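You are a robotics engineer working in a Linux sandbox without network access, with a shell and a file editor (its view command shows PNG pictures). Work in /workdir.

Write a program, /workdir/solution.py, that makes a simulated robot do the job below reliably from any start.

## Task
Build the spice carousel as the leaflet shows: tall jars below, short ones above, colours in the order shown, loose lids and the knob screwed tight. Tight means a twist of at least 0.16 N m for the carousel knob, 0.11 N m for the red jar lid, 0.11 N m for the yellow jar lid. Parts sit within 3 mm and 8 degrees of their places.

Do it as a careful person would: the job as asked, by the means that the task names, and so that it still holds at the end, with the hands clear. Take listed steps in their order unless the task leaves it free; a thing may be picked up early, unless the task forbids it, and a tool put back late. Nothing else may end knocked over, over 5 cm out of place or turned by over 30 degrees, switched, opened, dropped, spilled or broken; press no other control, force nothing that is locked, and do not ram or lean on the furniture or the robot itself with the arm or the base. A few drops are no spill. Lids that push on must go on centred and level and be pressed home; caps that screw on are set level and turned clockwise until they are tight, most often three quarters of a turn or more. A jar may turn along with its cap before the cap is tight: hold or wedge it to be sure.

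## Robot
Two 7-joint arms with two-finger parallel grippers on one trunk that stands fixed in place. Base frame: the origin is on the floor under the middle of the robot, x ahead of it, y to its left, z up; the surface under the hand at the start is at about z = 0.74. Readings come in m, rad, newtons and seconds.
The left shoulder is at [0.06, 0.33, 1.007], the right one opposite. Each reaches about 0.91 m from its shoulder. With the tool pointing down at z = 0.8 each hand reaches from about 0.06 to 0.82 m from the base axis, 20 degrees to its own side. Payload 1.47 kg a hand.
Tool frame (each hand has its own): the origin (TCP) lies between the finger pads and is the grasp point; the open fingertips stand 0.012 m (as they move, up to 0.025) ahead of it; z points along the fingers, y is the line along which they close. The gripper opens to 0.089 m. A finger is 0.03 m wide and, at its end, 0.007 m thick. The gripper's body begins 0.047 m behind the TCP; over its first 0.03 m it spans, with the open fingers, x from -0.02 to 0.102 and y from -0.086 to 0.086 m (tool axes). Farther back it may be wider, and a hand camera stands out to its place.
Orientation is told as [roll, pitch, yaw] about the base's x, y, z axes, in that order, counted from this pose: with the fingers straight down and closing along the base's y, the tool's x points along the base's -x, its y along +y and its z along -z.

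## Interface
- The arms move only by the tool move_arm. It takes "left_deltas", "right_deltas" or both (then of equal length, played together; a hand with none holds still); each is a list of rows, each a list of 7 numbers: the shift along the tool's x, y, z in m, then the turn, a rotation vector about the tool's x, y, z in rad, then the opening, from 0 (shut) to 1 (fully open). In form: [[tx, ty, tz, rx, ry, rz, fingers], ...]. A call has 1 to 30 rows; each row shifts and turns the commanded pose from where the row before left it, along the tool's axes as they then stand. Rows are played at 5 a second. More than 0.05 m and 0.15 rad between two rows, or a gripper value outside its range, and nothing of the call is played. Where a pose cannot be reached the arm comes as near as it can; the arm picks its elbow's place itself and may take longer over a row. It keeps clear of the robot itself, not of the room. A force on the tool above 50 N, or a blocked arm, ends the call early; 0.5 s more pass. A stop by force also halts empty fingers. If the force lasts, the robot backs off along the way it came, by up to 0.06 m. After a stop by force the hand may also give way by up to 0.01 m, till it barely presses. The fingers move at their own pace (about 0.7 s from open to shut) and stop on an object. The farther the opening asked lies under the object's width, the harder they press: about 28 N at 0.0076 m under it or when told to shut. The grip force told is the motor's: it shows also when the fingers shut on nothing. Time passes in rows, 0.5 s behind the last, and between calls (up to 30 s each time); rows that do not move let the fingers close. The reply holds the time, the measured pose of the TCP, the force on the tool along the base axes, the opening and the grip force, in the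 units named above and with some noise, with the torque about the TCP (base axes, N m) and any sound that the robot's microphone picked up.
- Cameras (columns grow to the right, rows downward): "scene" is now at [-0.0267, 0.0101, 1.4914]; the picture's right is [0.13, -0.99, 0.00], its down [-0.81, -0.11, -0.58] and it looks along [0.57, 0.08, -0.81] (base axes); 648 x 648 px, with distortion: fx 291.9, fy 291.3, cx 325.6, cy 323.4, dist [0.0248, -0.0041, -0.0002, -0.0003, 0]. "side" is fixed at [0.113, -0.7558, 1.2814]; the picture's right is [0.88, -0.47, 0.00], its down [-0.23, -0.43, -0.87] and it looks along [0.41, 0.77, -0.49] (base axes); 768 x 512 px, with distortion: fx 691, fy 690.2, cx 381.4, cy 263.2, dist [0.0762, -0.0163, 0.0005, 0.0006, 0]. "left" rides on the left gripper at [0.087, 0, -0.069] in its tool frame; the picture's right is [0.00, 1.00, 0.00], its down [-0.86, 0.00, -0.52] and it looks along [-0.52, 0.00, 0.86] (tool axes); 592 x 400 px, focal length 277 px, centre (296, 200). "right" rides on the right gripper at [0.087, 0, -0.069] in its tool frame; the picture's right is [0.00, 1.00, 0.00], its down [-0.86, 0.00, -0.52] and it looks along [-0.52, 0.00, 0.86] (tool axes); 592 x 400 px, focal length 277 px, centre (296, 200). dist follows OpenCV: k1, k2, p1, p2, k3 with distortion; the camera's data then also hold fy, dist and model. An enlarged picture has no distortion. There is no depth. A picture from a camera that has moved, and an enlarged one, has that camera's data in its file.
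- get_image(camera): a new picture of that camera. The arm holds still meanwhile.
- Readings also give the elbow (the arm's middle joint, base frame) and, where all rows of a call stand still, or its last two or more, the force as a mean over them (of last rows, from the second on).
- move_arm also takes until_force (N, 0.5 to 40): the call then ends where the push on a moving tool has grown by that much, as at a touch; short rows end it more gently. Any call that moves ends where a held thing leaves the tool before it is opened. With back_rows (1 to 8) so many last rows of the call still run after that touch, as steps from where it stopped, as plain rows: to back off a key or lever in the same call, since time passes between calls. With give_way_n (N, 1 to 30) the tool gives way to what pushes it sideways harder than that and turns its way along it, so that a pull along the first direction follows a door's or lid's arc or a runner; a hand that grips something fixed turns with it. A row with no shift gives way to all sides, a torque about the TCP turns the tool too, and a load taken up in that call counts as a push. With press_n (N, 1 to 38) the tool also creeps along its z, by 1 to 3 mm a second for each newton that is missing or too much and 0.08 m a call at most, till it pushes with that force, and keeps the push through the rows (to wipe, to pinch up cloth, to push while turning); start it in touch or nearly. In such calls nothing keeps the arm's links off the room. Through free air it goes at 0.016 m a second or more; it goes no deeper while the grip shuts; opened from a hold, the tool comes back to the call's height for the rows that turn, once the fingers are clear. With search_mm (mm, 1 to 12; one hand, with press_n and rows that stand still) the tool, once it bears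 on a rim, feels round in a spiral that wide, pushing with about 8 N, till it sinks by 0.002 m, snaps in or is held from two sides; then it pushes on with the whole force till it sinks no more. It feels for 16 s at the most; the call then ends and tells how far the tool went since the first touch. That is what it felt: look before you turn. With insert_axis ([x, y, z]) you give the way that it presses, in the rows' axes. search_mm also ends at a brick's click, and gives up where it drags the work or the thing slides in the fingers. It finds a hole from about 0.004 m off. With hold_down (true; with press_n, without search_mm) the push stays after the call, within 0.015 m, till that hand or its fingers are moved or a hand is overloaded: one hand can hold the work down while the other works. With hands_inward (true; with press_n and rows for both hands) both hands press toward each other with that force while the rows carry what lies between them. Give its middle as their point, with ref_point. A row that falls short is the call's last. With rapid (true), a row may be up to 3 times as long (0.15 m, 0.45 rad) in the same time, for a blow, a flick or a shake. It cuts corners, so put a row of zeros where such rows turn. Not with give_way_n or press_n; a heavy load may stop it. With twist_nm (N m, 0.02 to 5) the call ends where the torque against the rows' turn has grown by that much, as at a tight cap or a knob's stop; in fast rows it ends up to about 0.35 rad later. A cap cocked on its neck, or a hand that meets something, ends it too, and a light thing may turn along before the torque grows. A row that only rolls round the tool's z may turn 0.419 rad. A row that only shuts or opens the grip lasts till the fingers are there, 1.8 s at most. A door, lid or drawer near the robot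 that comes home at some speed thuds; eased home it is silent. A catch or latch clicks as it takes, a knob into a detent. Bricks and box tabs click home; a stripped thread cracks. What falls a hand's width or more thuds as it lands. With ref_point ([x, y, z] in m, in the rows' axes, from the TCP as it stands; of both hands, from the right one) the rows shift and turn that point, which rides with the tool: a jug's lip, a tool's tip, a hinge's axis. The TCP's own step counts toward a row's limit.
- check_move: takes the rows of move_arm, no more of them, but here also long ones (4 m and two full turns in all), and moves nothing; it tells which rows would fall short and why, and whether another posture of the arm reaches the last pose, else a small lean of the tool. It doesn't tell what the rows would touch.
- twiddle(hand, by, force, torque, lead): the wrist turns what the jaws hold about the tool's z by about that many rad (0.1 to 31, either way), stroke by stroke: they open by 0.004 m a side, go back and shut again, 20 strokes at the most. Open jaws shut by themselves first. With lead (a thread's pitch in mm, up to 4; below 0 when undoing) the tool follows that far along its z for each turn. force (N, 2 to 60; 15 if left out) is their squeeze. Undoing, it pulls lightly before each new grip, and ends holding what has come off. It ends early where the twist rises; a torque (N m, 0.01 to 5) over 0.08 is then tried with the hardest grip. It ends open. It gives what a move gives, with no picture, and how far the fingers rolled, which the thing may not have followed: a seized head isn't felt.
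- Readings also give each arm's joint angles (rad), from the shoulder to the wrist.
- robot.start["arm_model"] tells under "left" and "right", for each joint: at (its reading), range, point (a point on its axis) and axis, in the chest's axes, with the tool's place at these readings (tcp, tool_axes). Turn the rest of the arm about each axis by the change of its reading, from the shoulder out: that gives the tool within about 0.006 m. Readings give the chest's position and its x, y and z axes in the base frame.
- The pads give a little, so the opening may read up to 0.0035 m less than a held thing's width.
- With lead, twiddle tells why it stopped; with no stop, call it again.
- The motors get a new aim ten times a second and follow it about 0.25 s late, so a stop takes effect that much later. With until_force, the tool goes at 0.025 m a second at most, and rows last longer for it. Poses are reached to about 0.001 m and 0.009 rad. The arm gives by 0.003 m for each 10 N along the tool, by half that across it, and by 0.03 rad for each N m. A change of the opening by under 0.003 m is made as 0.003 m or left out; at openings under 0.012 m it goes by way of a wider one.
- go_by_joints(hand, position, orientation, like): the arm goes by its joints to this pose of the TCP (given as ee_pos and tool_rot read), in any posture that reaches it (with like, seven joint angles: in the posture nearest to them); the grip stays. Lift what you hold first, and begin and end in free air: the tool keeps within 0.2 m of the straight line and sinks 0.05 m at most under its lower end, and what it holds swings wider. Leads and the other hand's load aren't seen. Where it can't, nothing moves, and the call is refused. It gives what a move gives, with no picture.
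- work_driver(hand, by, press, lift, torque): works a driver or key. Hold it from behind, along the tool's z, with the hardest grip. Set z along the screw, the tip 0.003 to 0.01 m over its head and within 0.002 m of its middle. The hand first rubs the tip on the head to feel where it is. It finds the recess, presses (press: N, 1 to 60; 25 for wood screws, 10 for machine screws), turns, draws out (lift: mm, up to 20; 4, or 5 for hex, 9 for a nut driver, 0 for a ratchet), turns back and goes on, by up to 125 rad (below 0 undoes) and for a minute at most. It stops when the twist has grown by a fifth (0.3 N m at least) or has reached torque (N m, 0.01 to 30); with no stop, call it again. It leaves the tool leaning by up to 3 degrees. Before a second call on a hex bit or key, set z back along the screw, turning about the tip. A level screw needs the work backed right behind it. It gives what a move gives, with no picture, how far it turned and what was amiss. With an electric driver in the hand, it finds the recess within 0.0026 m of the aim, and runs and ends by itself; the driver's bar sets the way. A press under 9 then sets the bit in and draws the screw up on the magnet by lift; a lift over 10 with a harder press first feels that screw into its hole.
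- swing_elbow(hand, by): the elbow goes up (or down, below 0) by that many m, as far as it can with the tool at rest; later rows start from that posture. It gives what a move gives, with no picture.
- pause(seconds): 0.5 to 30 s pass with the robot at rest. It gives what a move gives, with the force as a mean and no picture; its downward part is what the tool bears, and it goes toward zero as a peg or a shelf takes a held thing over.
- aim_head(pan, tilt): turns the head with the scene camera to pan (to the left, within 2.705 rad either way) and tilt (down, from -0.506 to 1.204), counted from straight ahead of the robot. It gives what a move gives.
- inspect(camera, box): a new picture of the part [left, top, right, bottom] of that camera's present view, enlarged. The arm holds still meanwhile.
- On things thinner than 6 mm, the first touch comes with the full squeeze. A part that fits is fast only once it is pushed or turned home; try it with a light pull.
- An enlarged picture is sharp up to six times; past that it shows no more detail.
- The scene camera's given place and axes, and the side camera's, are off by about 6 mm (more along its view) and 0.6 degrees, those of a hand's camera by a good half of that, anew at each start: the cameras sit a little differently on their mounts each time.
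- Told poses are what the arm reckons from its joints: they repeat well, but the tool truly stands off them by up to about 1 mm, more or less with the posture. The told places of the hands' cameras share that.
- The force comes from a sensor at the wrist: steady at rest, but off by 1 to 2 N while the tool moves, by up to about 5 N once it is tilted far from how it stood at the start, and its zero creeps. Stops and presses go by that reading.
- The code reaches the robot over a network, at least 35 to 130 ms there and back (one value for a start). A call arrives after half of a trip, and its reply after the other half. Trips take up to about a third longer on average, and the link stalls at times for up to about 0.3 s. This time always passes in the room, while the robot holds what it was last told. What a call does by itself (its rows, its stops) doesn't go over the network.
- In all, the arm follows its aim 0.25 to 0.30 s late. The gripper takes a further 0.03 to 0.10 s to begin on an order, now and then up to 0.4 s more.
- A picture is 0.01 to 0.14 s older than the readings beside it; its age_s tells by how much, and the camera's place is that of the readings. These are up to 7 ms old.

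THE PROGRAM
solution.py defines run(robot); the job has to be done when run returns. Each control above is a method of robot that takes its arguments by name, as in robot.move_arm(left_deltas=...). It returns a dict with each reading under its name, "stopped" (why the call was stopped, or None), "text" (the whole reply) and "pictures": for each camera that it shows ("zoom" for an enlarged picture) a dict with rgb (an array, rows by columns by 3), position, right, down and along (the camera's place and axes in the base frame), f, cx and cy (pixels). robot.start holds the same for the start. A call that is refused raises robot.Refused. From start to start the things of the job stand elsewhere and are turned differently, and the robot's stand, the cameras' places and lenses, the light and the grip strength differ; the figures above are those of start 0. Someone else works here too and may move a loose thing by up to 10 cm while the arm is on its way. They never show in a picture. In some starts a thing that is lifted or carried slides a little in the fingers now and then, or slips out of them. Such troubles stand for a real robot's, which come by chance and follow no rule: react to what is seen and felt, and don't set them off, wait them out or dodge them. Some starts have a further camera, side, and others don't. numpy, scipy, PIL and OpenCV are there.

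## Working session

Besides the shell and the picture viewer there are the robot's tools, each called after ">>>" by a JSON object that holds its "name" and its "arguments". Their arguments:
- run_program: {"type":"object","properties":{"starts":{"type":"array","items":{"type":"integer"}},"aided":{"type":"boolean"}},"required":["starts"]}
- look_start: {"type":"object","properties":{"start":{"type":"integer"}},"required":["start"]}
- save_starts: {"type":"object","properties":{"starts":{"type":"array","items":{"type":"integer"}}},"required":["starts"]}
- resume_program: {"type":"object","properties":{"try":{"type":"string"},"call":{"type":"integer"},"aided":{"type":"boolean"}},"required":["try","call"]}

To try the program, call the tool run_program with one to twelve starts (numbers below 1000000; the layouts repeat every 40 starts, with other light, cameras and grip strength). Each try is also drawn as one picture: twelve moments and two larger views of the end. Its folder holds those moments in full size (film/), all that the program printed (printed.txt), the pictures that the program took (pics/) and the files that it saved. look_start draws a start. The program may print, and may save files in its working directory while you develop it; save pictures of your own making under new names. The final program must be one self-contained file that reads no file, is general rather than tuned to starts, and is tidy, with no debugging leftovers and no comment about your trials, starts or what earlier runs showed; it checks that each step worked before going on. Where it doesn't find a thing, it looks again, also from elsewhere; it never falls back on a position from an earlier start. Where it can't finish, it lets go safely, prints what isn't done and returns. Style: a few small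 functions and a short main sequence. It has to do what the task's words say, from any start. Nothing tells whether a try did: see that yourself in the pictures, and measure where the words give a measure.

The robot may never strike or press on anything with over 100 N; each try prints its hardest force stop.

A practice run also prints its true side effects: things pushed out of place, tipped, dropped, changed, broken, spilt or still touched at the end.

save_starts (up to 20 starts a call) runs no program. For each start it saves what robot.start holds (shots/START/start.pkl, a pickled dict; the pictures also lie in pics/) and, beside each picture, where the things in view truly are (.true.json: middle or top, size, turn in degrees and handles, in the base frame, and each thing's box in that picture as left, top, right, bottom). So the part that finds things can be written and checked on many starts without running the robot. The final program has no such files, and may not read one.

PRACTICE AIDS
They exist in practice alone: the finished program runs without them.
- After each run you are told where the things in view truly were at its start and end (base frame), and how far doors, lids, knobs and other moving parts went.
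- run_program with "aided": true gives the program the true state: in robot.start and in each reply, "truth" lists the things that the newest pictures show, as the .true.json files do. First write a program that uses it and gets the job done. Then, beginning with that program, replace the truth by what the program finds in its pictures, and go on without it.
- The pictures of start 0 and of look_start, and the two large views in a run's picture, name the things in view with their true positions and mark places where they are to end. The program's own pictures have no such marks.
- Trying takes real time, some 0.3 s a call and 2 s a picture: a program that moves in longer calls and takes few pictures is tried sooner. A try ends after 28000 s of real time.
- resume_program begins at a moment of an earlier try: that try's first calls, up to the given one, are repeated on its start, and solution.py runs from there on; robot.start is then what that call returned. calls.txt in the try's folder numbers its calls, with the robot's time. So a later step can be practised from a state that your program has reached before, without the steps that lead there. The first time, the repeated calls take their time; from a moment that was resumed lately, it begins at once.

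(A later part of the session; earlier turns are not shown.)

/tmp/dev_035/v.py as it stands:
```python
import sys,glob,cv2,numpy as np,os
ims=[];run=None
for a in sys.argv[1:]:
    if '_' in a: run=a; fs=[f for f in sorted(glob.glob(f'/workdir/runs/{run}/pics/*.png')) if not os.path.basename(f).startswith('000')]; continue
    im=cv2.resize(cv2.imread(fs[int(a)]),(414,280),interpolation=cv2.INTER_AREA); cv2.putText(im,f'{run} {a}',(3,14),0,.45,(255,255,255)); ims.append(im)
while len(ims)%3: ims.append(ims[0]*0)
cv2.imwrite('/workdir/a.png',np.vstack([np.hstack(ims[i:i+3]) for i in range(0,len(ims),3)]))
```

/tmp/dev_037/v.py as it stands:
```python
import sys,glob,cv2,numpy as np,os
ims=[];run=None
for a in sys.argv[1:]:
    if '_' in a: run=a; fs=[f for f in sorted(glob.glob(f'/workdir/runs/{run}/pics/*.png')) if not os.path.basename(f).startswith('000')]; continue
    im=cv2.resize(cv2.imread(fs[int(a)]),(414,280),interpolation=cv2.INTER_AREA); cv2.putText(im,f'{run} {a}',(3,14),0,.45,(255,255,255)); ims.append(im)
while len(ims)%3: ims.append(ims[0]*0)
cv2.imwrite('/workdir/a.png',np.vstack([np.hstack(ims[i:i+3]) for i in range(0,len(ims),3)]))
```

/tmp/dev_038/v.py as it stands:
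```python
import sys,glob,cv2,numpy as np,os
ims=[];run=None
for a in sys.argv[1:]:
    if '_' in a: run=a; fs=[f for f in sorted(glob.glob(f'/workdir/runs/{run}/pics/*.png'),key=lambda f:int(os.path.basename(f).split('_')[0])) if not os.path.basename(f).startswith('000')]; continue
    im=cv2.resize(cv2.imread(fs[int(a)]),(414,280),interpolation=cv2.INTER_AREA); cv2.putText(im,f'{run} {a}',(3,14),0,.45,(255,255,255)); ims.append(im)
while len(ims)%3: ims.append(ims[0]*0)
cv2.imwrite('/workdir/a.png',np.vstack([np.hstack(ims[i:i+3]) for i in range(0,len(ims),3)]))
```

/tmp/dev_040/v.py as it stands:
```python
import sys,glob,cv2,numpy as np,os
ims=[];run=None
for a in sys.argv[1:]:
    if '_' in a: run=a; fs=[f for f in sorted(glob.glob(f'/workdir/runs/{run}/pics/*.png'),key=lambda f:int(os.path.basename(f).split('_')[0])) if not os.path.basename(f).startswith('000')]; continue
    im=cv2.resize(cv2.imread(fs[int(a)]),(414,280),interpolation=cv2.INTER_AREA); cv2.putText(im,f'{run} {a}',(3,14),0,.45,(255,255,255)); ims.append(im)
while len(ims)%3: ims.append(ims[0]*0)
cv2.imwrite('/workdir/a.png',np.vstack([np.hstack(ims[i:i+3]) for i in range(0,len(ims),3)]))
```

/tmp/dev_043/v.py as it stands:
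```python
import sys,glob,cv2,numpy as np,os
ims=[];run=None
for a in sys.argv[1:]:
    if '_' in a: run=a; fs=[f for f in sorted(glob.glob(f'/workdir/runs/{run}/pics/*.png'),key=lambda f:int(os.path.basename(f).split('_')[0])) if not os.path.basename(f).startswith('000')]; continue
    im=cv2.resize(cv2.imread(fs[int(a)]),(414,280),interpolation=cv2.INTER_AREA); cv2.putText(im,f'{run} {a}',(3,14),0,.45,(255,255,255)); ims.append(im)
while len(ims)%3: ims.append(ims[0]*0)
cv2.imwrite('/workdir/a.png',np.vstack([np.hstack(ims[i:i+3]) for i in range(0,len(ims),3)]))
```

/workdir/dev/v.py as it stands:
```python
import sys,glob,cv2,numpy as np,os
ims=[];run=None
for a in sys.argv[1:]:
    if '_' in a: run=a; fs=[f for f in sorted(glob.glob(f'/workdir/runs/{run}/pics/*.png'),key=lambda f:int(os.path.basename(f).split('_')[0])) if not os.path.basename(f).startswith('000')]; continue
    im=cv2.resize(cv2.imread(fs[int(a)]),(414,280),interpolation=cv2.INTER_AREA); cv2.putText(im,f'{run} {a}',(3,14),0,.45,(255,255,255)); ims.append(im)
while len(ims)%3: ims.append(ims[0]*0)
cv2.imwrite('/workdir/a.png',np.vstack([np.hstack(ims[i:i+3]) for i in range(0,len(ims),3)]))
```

View /workdir/a.png

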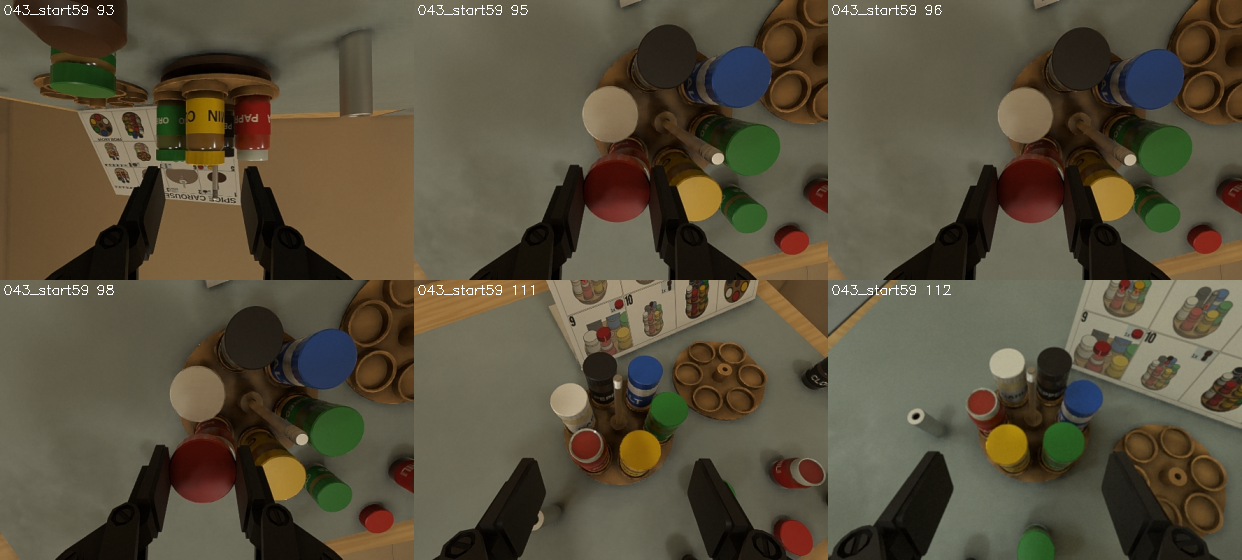

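```bash
cd /workdir; sed -n '/== 21/,/== 23/p' runs/043_start74/log.txt | grep -v "refit wood tray" | cut -c1-150 | head -60; echo; grep -B12 -A12 "falls short" runs/043_start95/log.txt | grep -v "refit wood tray"| cut -c1-190; echo; grep -B5 -A8 "closed to 0.0448" runs/043_start64/log.txt | cut -c1-150; sed -n '/== 26/,/== 27/p' runs/043_start58/log.txt | tail -16 | cut -c1-100
```

```text
== 21 red lid of the short jar call 835 clock 1219.2 real 1014
[835/112] take red lid [ 0.5657 -0.0683  0.753 ] left hold 2 head -1.05 -1.18 cost 0.01 0.03
[840/113]    confirm red lid 0.92 [-0.6 -2.3 -0. ] 0.0 red
[852/114]    in hand 1.1 [-0.3  0.1  0.1] 0.0425
[852/114]    refit red open short jar 1.22 [ 0.3 -0.1] -0.1 [0.7166 0.0839 0.877 ] [-0.005  0.002] -3.015
[857/114]    lowered False [ 0.5578  0.1179 -0.0157] [-0.1  0.7  1.9]
[861/115]    lid on? [1.16 0.76]
== 22 red lid of the short jar call 861 clock 1251.3 real 1027
[861/115] crew 1.03 left turn 0.39 hold 3 sweep 0.79
[861/115] turn 0.395 by yellow short jar left 1
[866/116]    refit yellow short jar 1.18 [ 0.3 -0.5] 0.7 [0.7518 0.0376 0.8763] [-0.003 -0.01 ] -3.011
[880/117]    swung right [-1.   1.2  1.8  2.6  0.3 -0.9  1.8] [ 0.4  0.1  0.   2.6  0.  -1.   2.9] [-0.  0.  0.]
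[885/118]    steady sees 0.81 [0.6444 0.8704 1.0846] [0.0182 0.002 ]
[889/118]    steadied 0.0429 [-0.8  0.   0.2] [0.7114 0.05   0.9028]
[893/119]    refit red short jar 1.14 [-0.2  1.4] 2.1 [0.7238 0.0631 0.8779] [ 0.01 -0.02] -2.622
[901/119]    stroke 0.01 0.79 True -0.301 [0.8 1.  0. ] 0.9528
[904/119]    stroke 0.03 0.25 True -0.23 [ 0.8  1.5 -0.4] 0.9529
[907/119]    stroke 0.05 0.25 True -0.131 [ 0.8  1.1 -0.3] 0.953
[907/119] tight after 0.05
[911/119]    stroke -0.73 -0.79 False -0.417 [ 0.7  1.3 -0.4] 0.9527
[916/119]    stroke -1.5 -0.79 False -0.679 [ 0.4  1.  -0.2] 0.9524
Trouble: the red lid was cocked on its thread
[928/119] resurvey
[963/133] crew 1.06 left turn 0.27 hold 3 sweep 0.79
[963/133] turn 0.273 by red short jar right 1
[968/134]    refit red short jar 1.22 [0.8 0.7] 0.5 [0.7271 0.0655 0.8782] [ 0.008 -0.014] -2.611
[982/135]    swung right [-1.1  1.2  1.8  2.6  0.2 -0.7  1.9] [ 0.3  0.1  0.   2.6  0.  -1.   2.8] [-0.  1. -0.]
[989/136]    steady sees 1.04 [ 4.2  1.2 -0.6] [ 0.0046 -0.0285]
[993/136]    steadied 0.0429 [-1.2  0.1  2. ] [0.7247 0.0398 0.9027]
[997/137]    refit red short jar 1.16 [-0.5  0.5] 2.0 [0.7332 0.0525 0.8778] [ 0.033 -0.046] -2.353
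[1004/137]    stroke 0.01 0.79 True -0.181 [ 0.8  1.2 -0.2] 0.953
[1007/137]    stroke 0.03 0.25 True -0.021 [ 0.8  1.4 -0.2] 0.9532
[1010/137]    stroke 0.05 0.25 True -0.132 [ 0.5  0.9 -0.1] 0.9532
[1010/137] tight after 0.05
[1015/137]    stroke -0.73 -0.79 False -0.486 [ 0.5  1.  -0.4] 0.9536
[1021/137]    stroke -1.49 -0.79 False -0.475 [ 0.3  1.  -0.3] 0.9529
Trouble: the red lid was cocked on its thread
[1033/137] resurvey
[1068/151] crew 1.22 left turn 0.29 hold 3 sweep 0.79
[1068/151] turn 0.287 by white short jar right 3
[1073/152]    refit white short jar 1.1 [ 0.6 -0.2] -2.3 [0.7194 0.1069 0.8782] [ 0.022 -0.001] -2.352
[1087/153]    swung right [ 1.6 -0.6 -1.3  2.3  1.8  0.6  0.7] [ 0.1  0.1  0.   2.4  0.  -1.   2.5] [ 0.  0. -1.]
[1092/154]    steady sees 0.84 [ 1.3 -3.3  0.5] [ 0.041  -0.0625]
[1098/154]    steadied 0.0444 [-0.3 -1.6  1.4] [0.7407 0.0251 0.9012]
[1102/155]    refit red short jar 1.01 [ 0.1 -1. ] 1.5 [0.7433 0.0434 0.8765] [ 0.059 -0.074] -2.113
[1126/155]    stroke 3.15 0.79 False 0.061 [ 0.3  0.3 -0.6] 0.9496
[1135/155]    stroke 4.73 0.79 False 0.081 [ 1.   1.1 -0.4] 0.9494
[1139/155]    stroke 4.98 0.25 False 0.018 [ 1.   1.  -0.9] 0.9482
[1149/155]    stroke 7.32 0.79 False 0.075 [ 0.1  1.2 -0.5] 0.9467
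[1154/155]    stroke 8.03 0.79 True -0.174 [ 0.8  1.2 -0.6] 0.9486
[1159/155]    stroke 8.14 0.25 True 0.022 [ 0.9  1.2 -0.3] 0.9487
[1165/155]    stroke 8.17 0.25 True -0.081 [ 0.8  1.  -0.6] 0.9494
[1165/155] tight after 8.17
[1173/156]    refit red short jar 1.02 [ 0.7 -0.3] 0.3 [0.7456 0.0444 0.8767] [ 0.032 -0.035] -2.147
== 23 short jars call 1175 clock 1734.7 real 1419

[860/111]    stroke 6.04 1.05 True -0.111 [ 0.7  0.7 -0.1] 0.9479
[864/111]    stroke 6.28 0.25 False 0.164 [0.6 0.2 0.1] 0.9485
[867/111]    stroke 6.32 0.25 True -0.01 [0.5 0.2 0.3] 0.9489
[871/111]    stroke 6.33 0.25 True -0.042 [0.8 0.3 0.1] 0.9487
[871/111] tight after 6.33
[879/112]    refit red short jar 1.09 [-0.8  0.1] 0.3 [0.6433 0.0249 0.8771] [ 0.004 -0.008] 2.61
   ! 880 left ['(row 19: the arm is stretched; short by 0.003 m and 0.035 rad)']
   ! 881 left ['(row 1: the arm is stretched; short by 0.018 m and 0.07 rad)']
   ! 882 left ['(row 14: joint 2, 5 at its end (1 is at the shoulder); short by 0.007 m and 0.14 rad)']
   ! 883 left ['(row 1: joint 2, 5 at its end (1 is at the shoulder); short by 0.007 m and 0.122 rad)']
   ! 884 left ['(row 1: joint 2, 5 at its end (1 is at the shoulder); short by 0.007 m and 0.122 rad)']
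Trouble: the left arm falls short
   ! 886 left ['(row 1: joint 2, 5 at its end (1 is at the shoulder); short by 0.01 m and 0.017 rad)']
[889/112] resurvey
[924/126]    confirm wood knob 0.95 [-0.3  5.5 -0.5] 1.449 wood
[924/126] crew 1.02 left turn 0.77 hold 1 sweep 1.05
[924/126] turn 0.773 by red short jar right 2
[929/127]    refit red short jar 0.98 [-0.2  0.1] 1.2 [0.6447 0.0242 0.8765] [-0.008 -0.01 ] 2.606
[943/128]    swung right [-1.  -1.2  1.3  2.6 -0.2 -0.8 -1.8] [ 0.7  0.   0.   2.6  0.  -1.1 -2.9] [ 1.  0. -0.]
[949/129]    steady sees 0.88 [-1.6 -1.1  0.3] [0.0415 0.011 ]

[940/124]    refit black short jar 1.14 [ 0.6 -0.2] -0.8 [0.789  0.1336 0.8776] [ 0.002 -0.001] 2.487
[952/125]    refit wood tray 1.02 [0.4 0.3] -0.5 [0.7353 0.1119 0.872 ] [-0.009 -0.003] -2.622
[955/125]    swung right [-0.8  1.3  1.9  2.6  0.3 -1.   1.7] [ 0.5  0.   0.   2.6  0.  -1.   3. ] [-0. -0.  0.]
[960/126]    steady sees 1.0 [-1.2 -1.7  1.2] [-0.01   -0.0024]
[968/126]    steadied 0.0448 [ 3.4 -5.  -1.4] [0.6706 0.0722 0.9013]
Trouble: the right hand closed to 0.0448 m, not on something 0.0420 m wide
[975/126] resurvey
[999/138]    refit wood tray 0.6 [ 0.1 -0.6] 0.2 [0.7354 0.1113 0.872 ] [-0.005  0.008] -2.645
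[1010/140]    refit wood tray 0.79 [-0.4  0.7] -0.8 [0.735 0.112 0.872] [-0.009 -0.003] -2.692
[1010/140]    shows? red short jar 0.68 red
[1010/140] crew 1.02 left turn -0.17 hold 1 sweep 1.05
[1010/140] turn -0.165 by red short jar right 1
[1015/141]    refit wood tray 0.99 [0.1 0.4] -0.4 [0.7351 0.1124 0.872 ] [-0.004 -0.002] -2.701
[1015/141]    refit red short jar 1.05 [ 1.7 -1.8] 2.2 [0.6834 0.0869 0.8767] [-0.001 -0.007] -2.701
[1487/164]    stroke 36.61 0.25 False 0.028 [ 1.5 -2.3 -0.8] 0.9627
[1490/164]    stroke 36.97 1.57 True -0.167 [ 1.4 -2.5 -1. ] 0.9628
[1493/164]    stroke 37.2 0.25 True -0.096 [ 1.5 -2.4 -0.8] 0.9633
[1497/164]    stroke 37.45 0.25 False 0.186 [ 1.4 -2.3 -0.9] 0.9619
[1500/164]    stroke 37.69 0.25 False 0.154 [ 1.3 -2.2 -0.7] 0.9622
[1505/164]    stroke 37.94 0.25 False 0.18 [ 1.3 -2.5 -0.9] 0.9619
[1511/164]    stroke 38.18 0.25 False 0.108 [ 1.4 -2.3 -0.8] 0.9624
[1514/164]    stroke 38.42 0.25 False 0.16 [ 1.3 -2.3 -0.7] 0.9617
[1517/164]    stroke 38.67 0.25 False 0.105 [ 1.3 -2.4 -0.7] 0.9627
[1521/164]    stroke 38.92 0.25 False 0.082 [ 1.5 -2.2 -0.9] 0.962
[1525/164]    stroke 39.16 0.25 False 0.105 [ 1.2 -2.3 -0.8] 0.9623
[1528/164]    stroke 39.41 0.25 False 0.085 [ 1.4 -2.4 -0.8] 0.9627
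[1533/164]    stroke 39.65 0.25 False 0.106 [ 1.4 -2.3 -0.8] 0.962
[1537/164]    stroke 39.79 0.25 True 0.025 [ 1.4 -2.  -1.1] 0.9617
[1537/164] tight after 39.79
== 27 last check of the colours call 1540 clock 2396.2 real 1697
```

```bash
cd /workdir; grep -h "steadied" runs/0{38,39,40,43}_*/log.txt | sed 's/[][]/ /g' | awk '$NF>0.88{printf "%.4f@%.4f\n", $3, $NF}' | sort | uniq -c | awk '{printf "%s(%s) ", $2, $1}'; echo; grep -h "steadied" runs/0{38,39,40,43}_*/log.txt | sed 's/[][]/ /g' | awk '$NF<0.88{print $3}' | sort | uniq -c | tr '\n' ' '; python3 dev/v.py 043_start74 114 115 118 119 136 154
```

```text
0.0411@0.9023(1) 0.0411@0.9024(1) 0.0411@0.9029(1) 0.0411@0.9035(1) 0.0412@0.9014(1) 0.0412@0.9021(2) 0.0412@0.9022(2) 0.0413@0.9008(1) 0.0413@0.9017(1) 0.0414@0.9023(1) 0.0414@0.9026(1) 0.0414@0.9028(1) 0.0415@0.9020(1) 0.0415@0.9022(1) 0.0415@0.9023(1) 0.0416@0.9014(1) 0.0416@0.9018(1) 0.0416@0.9020(2) 0.0416@0.9022(1) 0.0416@0.9024(1) 0.0416@0.9025(1) 0.0416@0.9026(1) 0.0416@0.9032(1) 0.0416@0.9033(1) 0.0416@0.9036(1) 0.0417@0.9021(1) 0.0417@0.9026(1) 0.0417@0.9031(1) 0.0418@0.9017(1) 0.0419@0.9037(1) 0.0420@0.9028(1) 0.0420@0.9030(1) 0.0420@0.9034(1) 0.0420@0.9035(1) 0.0420@0.9039(1) 0.0422@0.9021(2) 0.0422@0.9024(1) 0.0423@0.9029(1) 0.0427@0.9013(1) 0.0429@0.9027(1) 0.0429@0.9028(1) 0.0437@0.9018(1) 0.0439@0.9027(1) 0.0444@0.9012(1) 0.0445@0.9022(1) 0.0448@0.9013(1) 
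      3 0.041       3 0.0411       9 0.0412       4 0.0413       3 0.0414       3 0.0415      23 0.0416       5 0.0417       2 0.0418       5 0.0419      18 0.042       3 0.0421       8 0.0422       1 0.0423       1 0.0424       1 0.0425       1 0.0426 
```

View /workdir/a.png

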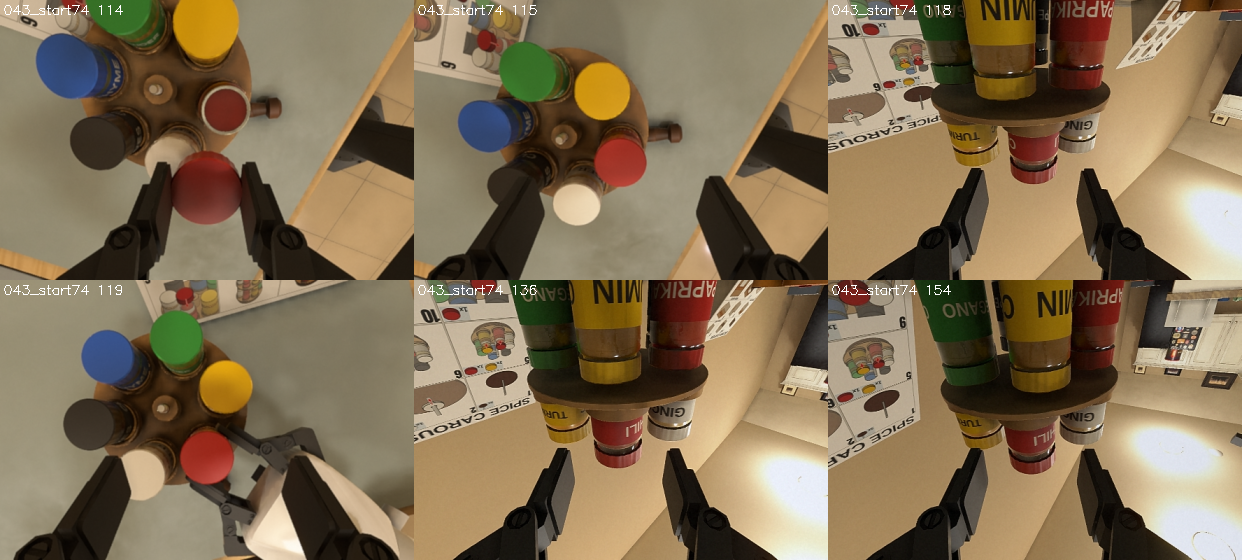

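```bash
cd /workdir/dev; wc -l p*.py tail.py; cat p3.py
```

```text
  482 p1.py
  401 p2.py
  450 p3.py
  389 p4.py
   68 tail.py
 1790 total
# ---------------------------------------------------------------- the bench

SURVEY = ((0.50, 0.30, -2.2, 0.2), (0.56, 0.36, -1.3, 0.55), (0.60, 0.17, -0.2, 0.55),
          (0.44, 0.17, 0.0, 0.55), (0.45, 0.42, 0.1, 0.55), (0.60, 0.38, 1.0, 0.55))   # x, y, heading, tilt
BUILT_IN = np.array([0.004, 0.004, 0.001, 0.02, 0.02, 1e-5])
IN_HAND = np.array([0.004, 0.004, 0.004, 1e-5, 1e-5, 1e-5])


def insist(possible):
    """Gives up a plan that the arm can't follow."""
    if not possible:
        raise Replan


class Bench:
    """What stands where on the table, and the two arms that work there."""

    def __init__(self, robot, foot, parts):
        readings = dict(robot.start)
        self.arms = [Arm(robot, readings, name) for name in ("left", "right")]
        self.foot, self.loose, self.built = foot, list(parts), [foot]
        self.typical = self.leaflet = self.clutter = self.area = None
        self.plan, self.tried = None, Counter()

    @property
    def things(self):
        return self.built + self.loose

    @property
    def top(self):
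        """The highest tray on the rod, or the foot before there is one."""
        return [t for t in self.built if t.kind in ("foot", "tray")][-1]

    def obstacles(self, fixed=(), without=(), points=()):
        fixed = [t for t in (*self.built, *fixed) if t not in without]
        return Obstacles(np.vstack([self.leaflet, self.clutter, *points] + [t.skin for t in fixed]),
                         [t for t in self.loose if t not in (*fixed, *without)])

    def partner(self, arm):
        return self.arms[arm.side > 0]

    def route(self, arm, start, end):
        """Poses from over start to over end that pass above everything. A load rises no sooner than it must."""
        obstacles = self.obstacles(without=[arm.load], points=[self.partner(arm).skin])
        poses, floor = [start, *arm.flight(start, end)], min(start[0][2], end[0][2])
        if arm.load:
            poses = [raised(pose, floor - pose[0][2]) for pose in poses]
        legs = [[a, *line(a, b, split=3)] for a, b in zip(poses, poses[1:])]

        def climb(legs, top=floor):
            for leg in legs:
                while not obstacles.passable([at_least(pose, top) for pose in leg], max(arm.opening, arm.gap), arm):
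                    insist((top := top + 0.012) < 1.16)
                yield top

        tops = np.minimum([*climb(legs)], [*climb(legs[::-1])][::-1])
        return [at_least(pose, tops[max(k - 2, 0):k + 2].max()) for k, pose in enumerate(poses)]

    def travel(self, arm, end, within=0.002):
        """Goes to a pose by rows."""
        stops = self.route(arm, arm.pose, end)
        arm.play(through([arm.pose, stops[0], *stops]))
        if stops[-1][0][2] > end[0][2]:
            arm.settle_at(stops[-1], 0.005)
        arm.settle_at(end, within)

    def gate(self, arm, pose):
        """A pose like this one that can be swung to or from: high, well within reach and clear of the other arm."""
        if not self.partner(arm).is_parked:
            pose = shifted(pose, np.array([0, arm.side * max(0.25 - arm.side * pose[0][1], 0), 0]))
        out = (pose[0] - arm.shoulder) * [1, 1, 0]
        pose = shifted(pose, unit(out) * min(0.55 - np.linalg.norm(out), 0))
        lowest = min(hand_skin(pose, OPEN)[:, 2].min(), arm.wrist(pose)[2] - 0.05)
        return raised(pose, max(max(t.at(t.shape.height)[2] for t in self.built) + 0.065 - lowest, 0))

    def approach(self, arm, end, within=0.002):
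        """Brings the empty hand to a pose, with the arm in its plain posture."""
        if np.linalg.norm((gate := self.gate(arm, arm.pose))[0] - arm.pose[0]) > 0.005:
            self.travel(arm, gate, 0.02)
        if not arm.swing_to(gate := self.gate(arm, end)) and arm.swing_to(arm.rest):
            arm.swing_to(gate)
        if not np.allclose(arm.pose[0], end[0], atol=within) or arm.gap < arm.opening - 0.003:
            insist(end is arm.rest or arm.reaches([*self.route(arm, arm.pose, end), end]))
            self.travel(arm, end, within)

    def clear_above(self, arm, pose):
        """The lowest pose over this one at which the hand is clear of everything."""
        obstacles = self.obstacles(without=[arm.load], points=[self.partner(arm).skin])
        while not obstacles.passable([pose], arm.gap if arm.load else OPEN, arm) and pose[0][2] < 1.1:
            pose = raised(pose, 0.01)
        return pose

    def park(self, arm):
        if not arm.is_parked:
            self.approach(arm, arm.rest, 0.01)


# ---------------------------------------------------------------- looking

def sweep(bench, shift):
    """Takes pictures of the whole table with both hands."""
    views = []
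    for (x, y, heading, tilt), arm in product(SURVEY, bench.arms):
        arm.opening = OPEN
        pose = np.array([x + shift, 0.04 + y * arm.side + shift, 1.05]), attitude(heading * arm.side, tilt)
        arm.play(arm.flight(arm.pose, pose))
        views.append(arm.look())
    return views


def survey(bench):
    """Calibrates the hand cameras and finds all parts."""
    views, cameras = [arm.look() for arm in bench.arms], [arm.camera for arm in bench.arms]
    large = [t for t in bench.things if t.kind in ("foot", "tray")]
    for shift in (0.0, 0.04, -0.04):
        views += sweep(bench, shift)
        bench.typical = calibrate(views, cameras)
        if not (missing := search(large, views, [], bench.typical)):
            bench.leaflet = leaflet_points(views, bench.foot)
            if not (missing := search([t for t in bench.loose if t not in large], views, large, bench.typical, bench.leaflet)):
                break
    else:
        raise Trouble("can't find the " + ", the ".join(map(str, missing)))
    standing = [t for t in bench.things if t.tilt < 0.01]
    fit(standing, views, STANDING, bench.things, (0.002, 0.001), cameras)
    bench.area = cv2.convexHull(np.float32([t.p[:2] for t in standing]))
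    edge = max(bench.foot.p[1] + 0.49, *(t.skin[:, 1].max() + 0.004 for t in bench.loose))
    bench.clutter = np.mgrid[0.3:0.9:0.012, 0:0.25:0.012, 0:1].reshape(3, -1).T + [0, edge, MAT + 0.04]


def resurvey(bench):
    """Looks for all loose things afresh."""
    views, missing = [], None
    log("resurvey")  #D
    for shift in (0.0, 0.04, -0.04):
        for arm in bench.arms:
            bench.park(arm)
        views += sweep(bench, shift)
        if missing is None:
            find_carousel(bench, views)
            views += count_jars(bench)
            missing = bench.loose
        missing = [t for t in missing if not confirm(bench, t, views)]
        if missing:
            missing = search(missing, views, [t for t in bench.things if t not in missing], bench.typical, bench.leaflet)
        if not missing:
            return
    raise Trouble("can't find the " + ", the ".join(map(str, missing)))


def find_carousel(bench, views):
    """Measures the carousel, and searches round its place if it isn't there."""
    try:
        check_carousel(bench, views)
    except Trouble:
        shifts = ((guess.p - bench.top.p) * [1, 1, 0] for guess in EdgeStack(views).guesses([bench.top], 20))
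        shift = next((s for s in shifts if np.linalg.norm(s) < 0.12), 0)
        log("   carousel moved", shift)  #D
        for part in bench.built:
            if not part.is_jar:
                part.place(part.p + shift, part.R)
        check_carousel(bench, views)


def face_carousel(bench, arm, tilt, back, height):
    """A picture of the carousel, taken with the hand so far before it and so high over the mat."""
    heading = bearing(bench.foot.p - arm.shoulder)
    return hover(bench, arm, (bench.foot.p - back * level(heading), attitude(heading, tilt)), height)


def shows_jar(bench, jar, views, least):
    """Whether the pictures show this jar where it should be. An empty pocket has much the same outline."""
    others = [t for t in bench.things if t is not jar]
    share = fit([seen := jar.moved(jar.p, jar.R)], views, BUILT_IN, others)[0]
    if share < 0.8 * bench.typical or colour_of(seen, views, others) not in (jar.colour, None): log("   shows?", jar, round(share / bench.typical, 2), colour_of(seen, views, others))  #D
    return share > least * bench.typical and colour_of(seen, views, others) in (jar.colour, None)


def count_jars(bench):
    """Looks at the top tray from two sides, and returns the pictures. Jars that have left it count as loose again."""
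    if not (jars := bench.top.riders):
        return []
    views = [face_carousel(bench, arm, 0.9, 0.095, jars[0].at(jars[0].shape.height)[2] - MAT + 0.09) for arm in bench.arms]
    check_carousel(bench, views)
    for jar in [jar for jar in jars if not shows_jar(bench, jar, views, 0.45)]:
        jars.remove(jar)
        bench.built.remove(jar)
        bench.loose.append(jar)
    return views


def confirm(bench, thing, views):
    """Refits a loose thing where it is thought to be. Tells whether it is there."""
    others = [t for t in bench.things if t is not thing]
    found = thing.moved(np.r_[thing.p[:2], MAT], rot(bearing(thing.R[:, 0]) * UP))
    share = fit([found], views, STANDING, others)[0] if thing.tilt < 0.03 and thing.p[2] < MAT + 0.004 else 0
    if share < 0.75 * bench.typical:
        share, found = locate(thing, views, others, 0.8 * bench.typical)
    if share < 0.7 * bench.typical or np.linalg.norm(found.middle - thing.middle) > 0.002: log("   confirm", thing, round(share / bench.typical, 2), (found.middle - thing.middle) * 1000, round(found.tilt, 3), colour_of(found, views, others))  #D
    look_alikes = thing.is_jar or thing.kind == "lid"
    if share < 0.6 * bench.typical or look_alikes and colour_of(found, views, others) not in (thing.colour, None):
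        return False
    thing.place(found.p, found.R)
    return True


def strayed(bench, view):
    """Whether a standing thing that should be near and in plain view is gone from its place."""
    for thing in (t for t in bench.loose if t.tilt < 0.01 and np.linalg.norm(t.p - view.p) < 0.27):
        others = [t for t in bench.things if t is not thing]
        if view.shows(thing.skin).all() and len(thing.outline(view.p, others)[0]) > 0.8 * len(thing.outline(view.p)[0]):
            share = fit([thing.moved(thing.p, thing.R)], [view], STANDING, others, (0.004, 0.0015))[0] / bench.typical
            if share < 0.55: log("   strayed?", thing, round(share, 2), round(np.linalg.norm(thing.p - view.p), 2))  #D
            if share < 0.3:
                return True
    return False


def refit(bench, part, views, held=None):
    """Measures where a part of the carousel is, and returns how much higher it seems than it should be."""
    before, R, fits = part.p, part.R, []
    others = [t for t in (*bench.things, held) if t and t not in [arm.load for arm in bench.arms]]
    for turn in (0, -0.17, 0.17, -0.35, 0.35, 0.52)[:6 if part.kind == "tray" else 1]:
        part.place(before, R @ rot(turn * UP))
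        share = fit([part], views, STANDING if part is bench.foot else BUILT_IN, others)[0]
        fits.append((share - 0.05 * bool(turn), part.p, part.R))
        if share > 0.8 * bench.typical:
            break
    share, *pose = max(fits, key=lambda f: f[0])
    part.place(*pose)
    higher, ray = part.p[2] - before[2], np.mean([unit(part.at(0.04) - view.p) for view in views], 0)
    shift = -higher * ray * 6 * ray[2] / (6 * ray[2] ** 2 + 1)       # a picture tells least along its line of sight
    part.place(np.r_[(part.p + shift)[:2], before[2]], part.R)
    log("   refit", part, round(share / bench.typical, 2), ((part.p - before)[:2] * 1000).round(1), round(higher * 1000, 1), part.p, part.R[:2, 2].round(3), round(bearing(part.R[:, 0]), 3))  #D
    if share < 0.45 * bench.typical:
        raise Trouble(f"the {part} isn't where it should be")
    return higher


def check_carousel(bench, views, jar=None, held=None):
    """Measures the top tray with its jars, or the foot before there is one, and then the one jar."""
    refit(bench, bench.top, views, held)
    for part in bench.built:
        if not part.is_jar:
            part.place(part.p + (bench.top.at(0.02) - part.at(0.02)) * [1, 1, 0], part.R)
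    if jar and jar.is_jar:
        refit(bench, jar, views, held)


def slide_in_hand(bench, arm, view):
    """Measures how far the held thing lies from where it was gripped."""
    if arm.gap < arm.hold.width - 0.005:
        raise Trouble(f"the {arm.load} has slipped out of the hand")
    expected, was_down = arm.hold.carried(arm.load, arm.pose), arm.pose[1] @ -arm.origin[1][2]
    starts = [(0, -UP)] + [(sag, down) for sag in (0.005, 0.01, 0.015) for down in (-UP, was_down)]
    fits = [(fit([held := expected.moved(expected.p + sag * down, expected.R)], [view], IN_HAND)[0] - 6 * sag, held.p)
            for sag, down in starts]
    share, place = max(fits, key=lambda f: f[0])
    log("   in hand", round(share / bench.typical, 2), ((place - expected.p) * 1000).round(1), arm.gap)  #D
    return (place - expected.p) * (share > 0.4 * bench.typical)


# ---------------------------------------------------------------- choosing how

def ways(bench, thing, seat):
    """Ways to take a thing and set it on a seat, best first. Those that were tried in vain count as worse."""
    ghost, found = seat.ghost(thing), []
    rise = seat.entry + (0.07 if thing.is_jar else 0.01)
    here, there = bench.obstacles(fixed=[thing]), bench.obstacles(without=[thing])
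    for (rank, hold), arm in product(enumerate(HOLDS[thing.kind][:seat.holds]), bench.arms):
        key = arm, hold, *np.rint(np.r_[thing.p, ghost.p] / 0.03)
        if bench.tried[key] < 1 and (takes := stances(arm, hold, thing, hold.width + 0.013, here)):
            extra = 0.04 * rank + 0.3 * np.linalg.norm(thing.p - arm.shoulder) + 0.05 * arm.is_parked + bench.tried[key]
            for take, put in product(takes, stances(arm, hold, ghost, hold.width + 0.006, there, rise=rise)):
                twist = 0.05 * abs(arm.roll(take.pose) - arm.roll(put.pose))
                found.append(Way(take.cost + put.cost + extra + twist, key, arm, hold, take, put))
    return sorted(found, key=lambda way: way.cost)


def free_spots(bench, thing, keep_clear):
    """Places on the mat for a thing to wait, the roomiest and handiest first."""
    others = np.vstack([t.skin[::3] for t in bench.things if t is not thing] + [bench.leaflet[::19], *keep_clear])
    others, radius, scored, spots = others[others[:, 2] < MAT + 0.1, :2], thing.shape.r.max(), [], []
    for spot in np.mgrid[0.36:0.86:0.02, -0.4:0.5:0.02].reshape(2, -1).T:
        free = np.linalg.norm(others - spot, axis=1).min() - radius
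        on_mat = cv2.pointPolygonTest(bench.area, tuple(spot), True) > radius - 0.01
        if free > 0.015 and on_mat and np.linalg.norm(spot - bench.foot.p[:2]) > 0.125 + radius:
            scored.append((min(free, 0.05) - 0.08 * np.linalg.norm(spot - [0.5, 0.3 * thing.p[1]]), spot))
    for _, spot in sorted(scored, key=lambda s: -s[0]):
        if all(np.linalg.norm(spot - s) > 0.05 for s in spots) and np.linalg.norm(spot - thing.p[:2]) > 0.03:
            spots.append(spot)
    return spots[:12]


def leads_on(bench, thing, ghost, seat):
    """Whether a thing that waited as ghost could go on from there to its seat, or at least be stood up."""
    bench.loose[bench.loose.index(thing)] = ghost
    upright = Seat(ghost.moved(np.r_[ghost.middle[:2], MAT]))
    options = ways(bench, ghost, seat) or ghost.tilt > 0.5 and ways(bench, ghost, upright)
    bench.loose[bench.loose.index(ghost)] = thing
    return bool(options)


def set_aside(bench, thing, seat=None, keep_clear=(), depth=0):
    """Moves a thing, or what hems it in, to a free spot, from which it can go on to seat if that is given."""
    poses = [resting(thing, 0, 0)]
    if thing.tilt > 0.5:
        poses += [resting(thing, 1.47 if thing.kind == "knob" else 1.57, yaw) for yaw in (np.pi, 2.4, -2.4)]
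    for crowded, pose, spot in product((False, True), poses, free_spots(bench, thing, keep_clear)):
        stop = Seat(pose.moved(pose.p + np.r_[spot - pose.middle[:2], 0], pose.R))
        if any(stop.base.holds(t.skin, 0.01).any() for t in bench.things if t is not thing):
            continue
        options = [w for w in ways(bench, thing, stop) if not w.put.blockers and (crowded and depth < 2 or not w.take.blockers)]
        if options and (seat is None or leads_on(bench, thing, stop.base, seat)):
            way = options[0]
            log("set aside", thing, thing.middle, "->", stop.base.middle, round(stop.base.tilt, 1), *way.take.blockers)  #D
            if way.take.blockers:
                return set_aside(bench, way.take.blockers[0], None, [hand_skin(way.take.pose, OPEN), *keep_clear], depth + 1)
            return carry(bench, thing, stop, way)
    raise Trouble(f"no way to move the {thing}")


def prepare(bench, thing, seat):
    """Makes a way from the thing to its seat, setting it or other things aside where need be."""
    for _ in range(8):
        if thing.is_jar and thing.tilt > 0.01 or not (options := ways(bench, thing, seat)):
            set_aside(bench, thing, seat)
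        elif blockers := options[0].take.blockers + options[0].put.blockers:
            set_aside(bench, blockers[0], None, [hand_skin(s.pose, OPEN) for s in (options[0].take, options[0].put)])
        else:
            return options[0]
    raise Trouble(f"no way to bring the {thing}")


# ---------------------------------------------------------------- handling

def hover(bench, arm, pose, height=0.05):
    """Brings the open hand over a pose, with the other one out of the way, and takes a picture."""
    bench.park(bench.partner(arm))
    arm.opening = OPEN
    bench.approach(arm, bench.clear_above(arm, raised(pose, height)))
    return arm.look()


def straddle(arm, thing, pose, opening):
    """Comes straight down round a thing."""
    arm.opening = opening
    arm.settle_at((np.r_[pose[0][:2], arm.pose[0][2]], pose[1]), 0.001)
    if arm.touch(pose) and arm.pose[0][2] > pose[0][2] + 0.003:
        raise Trouble(f"the hand met something on its way down to the {thing}")
    arm.settle_at(pose)


def lookout(bench, arm, seat, pose):
    """The pose over a seat from which the hand sees it past what it holds."""
    aside = 0.045 * level(bearing(pose[0] - arm.shoulder) + arm.side * 2.0)
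    return bench.clear_above(arm, shifted(raised(pose, seat.entry), aside * (seat.base in bench.built)))


def can_carry(bench, thing, seat, way, stops=()):
    """Whether the arm, as it stands over the thing, can take it by these stops all the way to its seat."""
    arm, stops = copy(way.arm), [way.arm.pose, *stops]
    arm.load, arm.hold, arm.opening = thing, way.hold, way.hold.width
    for end in (lookout(bench, arm, seat, way.put.pose), raised(way.put.pose, seat.entry)):
        stops += [*bench.route(arm, stops[-1], end), end]
    return arm.reaches(stops[1:] + [way.put.pose])


def take(bench, thing, seat, way):
    """Takes the thing up after a close look, from three sides if it doesn't stand upright or was missed before."""
    arm, hold, bench.plan = way.arm, way.hold, way.key
    log("take", thing, thing.middle, arm.name, "hold", HOLDS[thing.kind].index(hold), "head", round(heading_of(way.take.pose[1]), 2), round(heading_of(way.put.pose[1]), 2), "cost", round(way.take.cost, 2), round(way.put.cost, 2))  #D
    heading, plain = bearing(thing.p - arm.shoulder), thing.tilt < 0.01 and not thing.was_missed
    sides = [(thing.middle + 0.1 * level(heading + side), attitude(heading, 0.55)) for side in (-2.2, 2.2) if not plain]
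    views = [hover(bench, arm, pose, 0.1) for pose in sides if arm.slack(raised(pose, 0.1)) > 0.01]
    views.append(hover(bench, arm, way.take.pose))
    if not confirm(bench, thing, views) or plain and (thing.tilt > 0.01 or strayed(bench, views[-1])):
        bench.tried[way.key] += 0.4
        bench.plan, thing.was_missed = None, True
        resurvey(bench)
        raise Replan
    spins = hold.spin(thing, way.take.pose) + np.array([0, -0.13, 0.13])
    found = [s for s in stances(arm, hold, thing, hold.width + 0.011, bench.obstacles(fixed=[thing]), spins) if not s.blockers]
    insist(found and can_carry(bench, thing, seat, way, [found[0].pose]))
    straddle(arm, thing, found[0].pose, hold.width + 0.012)
    arm.grip(hold.width)
    p, R = arm.origin = arm.pose
    arm.load, arm.hold = thing, Hold((thing.p - p) @ R * [1, 0, 1] + hold.p * [0, 1, 0], R.T @ thing.R, hold.width)
    arm.go(bench.clear_above(arm, raised(arm.pose, 0.03)))
    insist(can_carry(bench, thing, seat, way))


def lower(bench, arm, seat, planned):
    """Leads the held thing down on to its seat after a close look, and leaves the fingers shut."""
    thing, gripped = arm.load, arm.hold
    for missed in range(4):
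        bench.travel(arm, lookout(bench, arm, seat, arm.hold.like(seat.ghost(thing), planned)))
        view, arm.hold = arm.look(), gripped
        slide = slide_in_hand(bench, arm, view)
        sideways = (missed % 2 or thing.tilt > 0.5) and np.linalg.norm(slide[:2]) > 0.0015
        sag = max(-slide[2], 0) * (missed % 2 or slide[2] < -0.003)
        arm.hold = Hold(gripped.p + np.r_[slide[:2] * sideways, -sag] @ arm.pose[1], gripped.R, gripped.width)
        if seat.base in bench.built and seat.base is not bench.foot:
            check_carousel(bench, [view], seat.base, arm.hold.carried(thing, arm.pose))
        pose = arm.hold.like(seat.ghost(thing), planned)
        bench.travel(arm, raised(pose, seat.entry), 0.0004)
        for force in (7, 12, 12):
            arm.touch(raised(pose, -0.0015 - sag), force)
            log("   lowered", bool(arm.readings["stopped"]), (arm.pose[0] - pose[0]) * 1000, arm["ft_force"])  #D
            short = arm.pose[0][2] - pose[0][2]
            if short > seat.depth - 0.003 and seat.base is bench.foot and arm.feel_for_hole():
                pose = np.r_[arm.pose[0][:2], pose[0][2]], pose[1]
            elif thing.is_jar or not 0.003 < short < seat.depth - 0.003:
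                break
        lowest = arm.pose
        if short < seat.slack:
            return
        if arm.touch(raised(pose, seat.entry + 0.01), 10):        # it has caught already
            return arm.go(lowest)
    raise Trouble(f"the {thing} doesn't go on to its seat")


def release(bench, arm):
    """Opens the fingers a little and lifts the hand clear."""
    if arm.load:
        left = arm.hold.carried(arm.load, arm.pose)
        arm.load.place(left.p, left.R)
    arm.load = None
    arm.fingers(arm.opening or arm.gap + 0.007)
    arm.go(bench.clear_above(arm, raised(arm.pose, 0.05)))
    arm.fingers(OPEN)


def carry(bench, thing, seat, way):
    """Takes the thing to a free spot."""
    take(bench, thing, seat, way)
    lower(bench, way.arm, seat, way.put.pose)
    release(bench, way.arm)
    if not confirm(bench, thing, [way.arm.look()]):
        raise Trouble(f"the {thing} didn't stay where it was put")


def bring(bench, thing, seat):
    """Takes the thing and sets it on its seat. Returns the arm, which still holds it."""
    bench.plan = (way := prepare(bench, thing, seat)).key
    if seat.base is bench.foot:                               # what the hand will hold hides the rod
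        check_carousel(bench, [hover(bench, way.arm, way.put.pose, seat.entry + 0.02)])
    take(bench, thing, seat, way)
    lower(bench, way.arm, seat, way.put.pose)
    return way.arm
```

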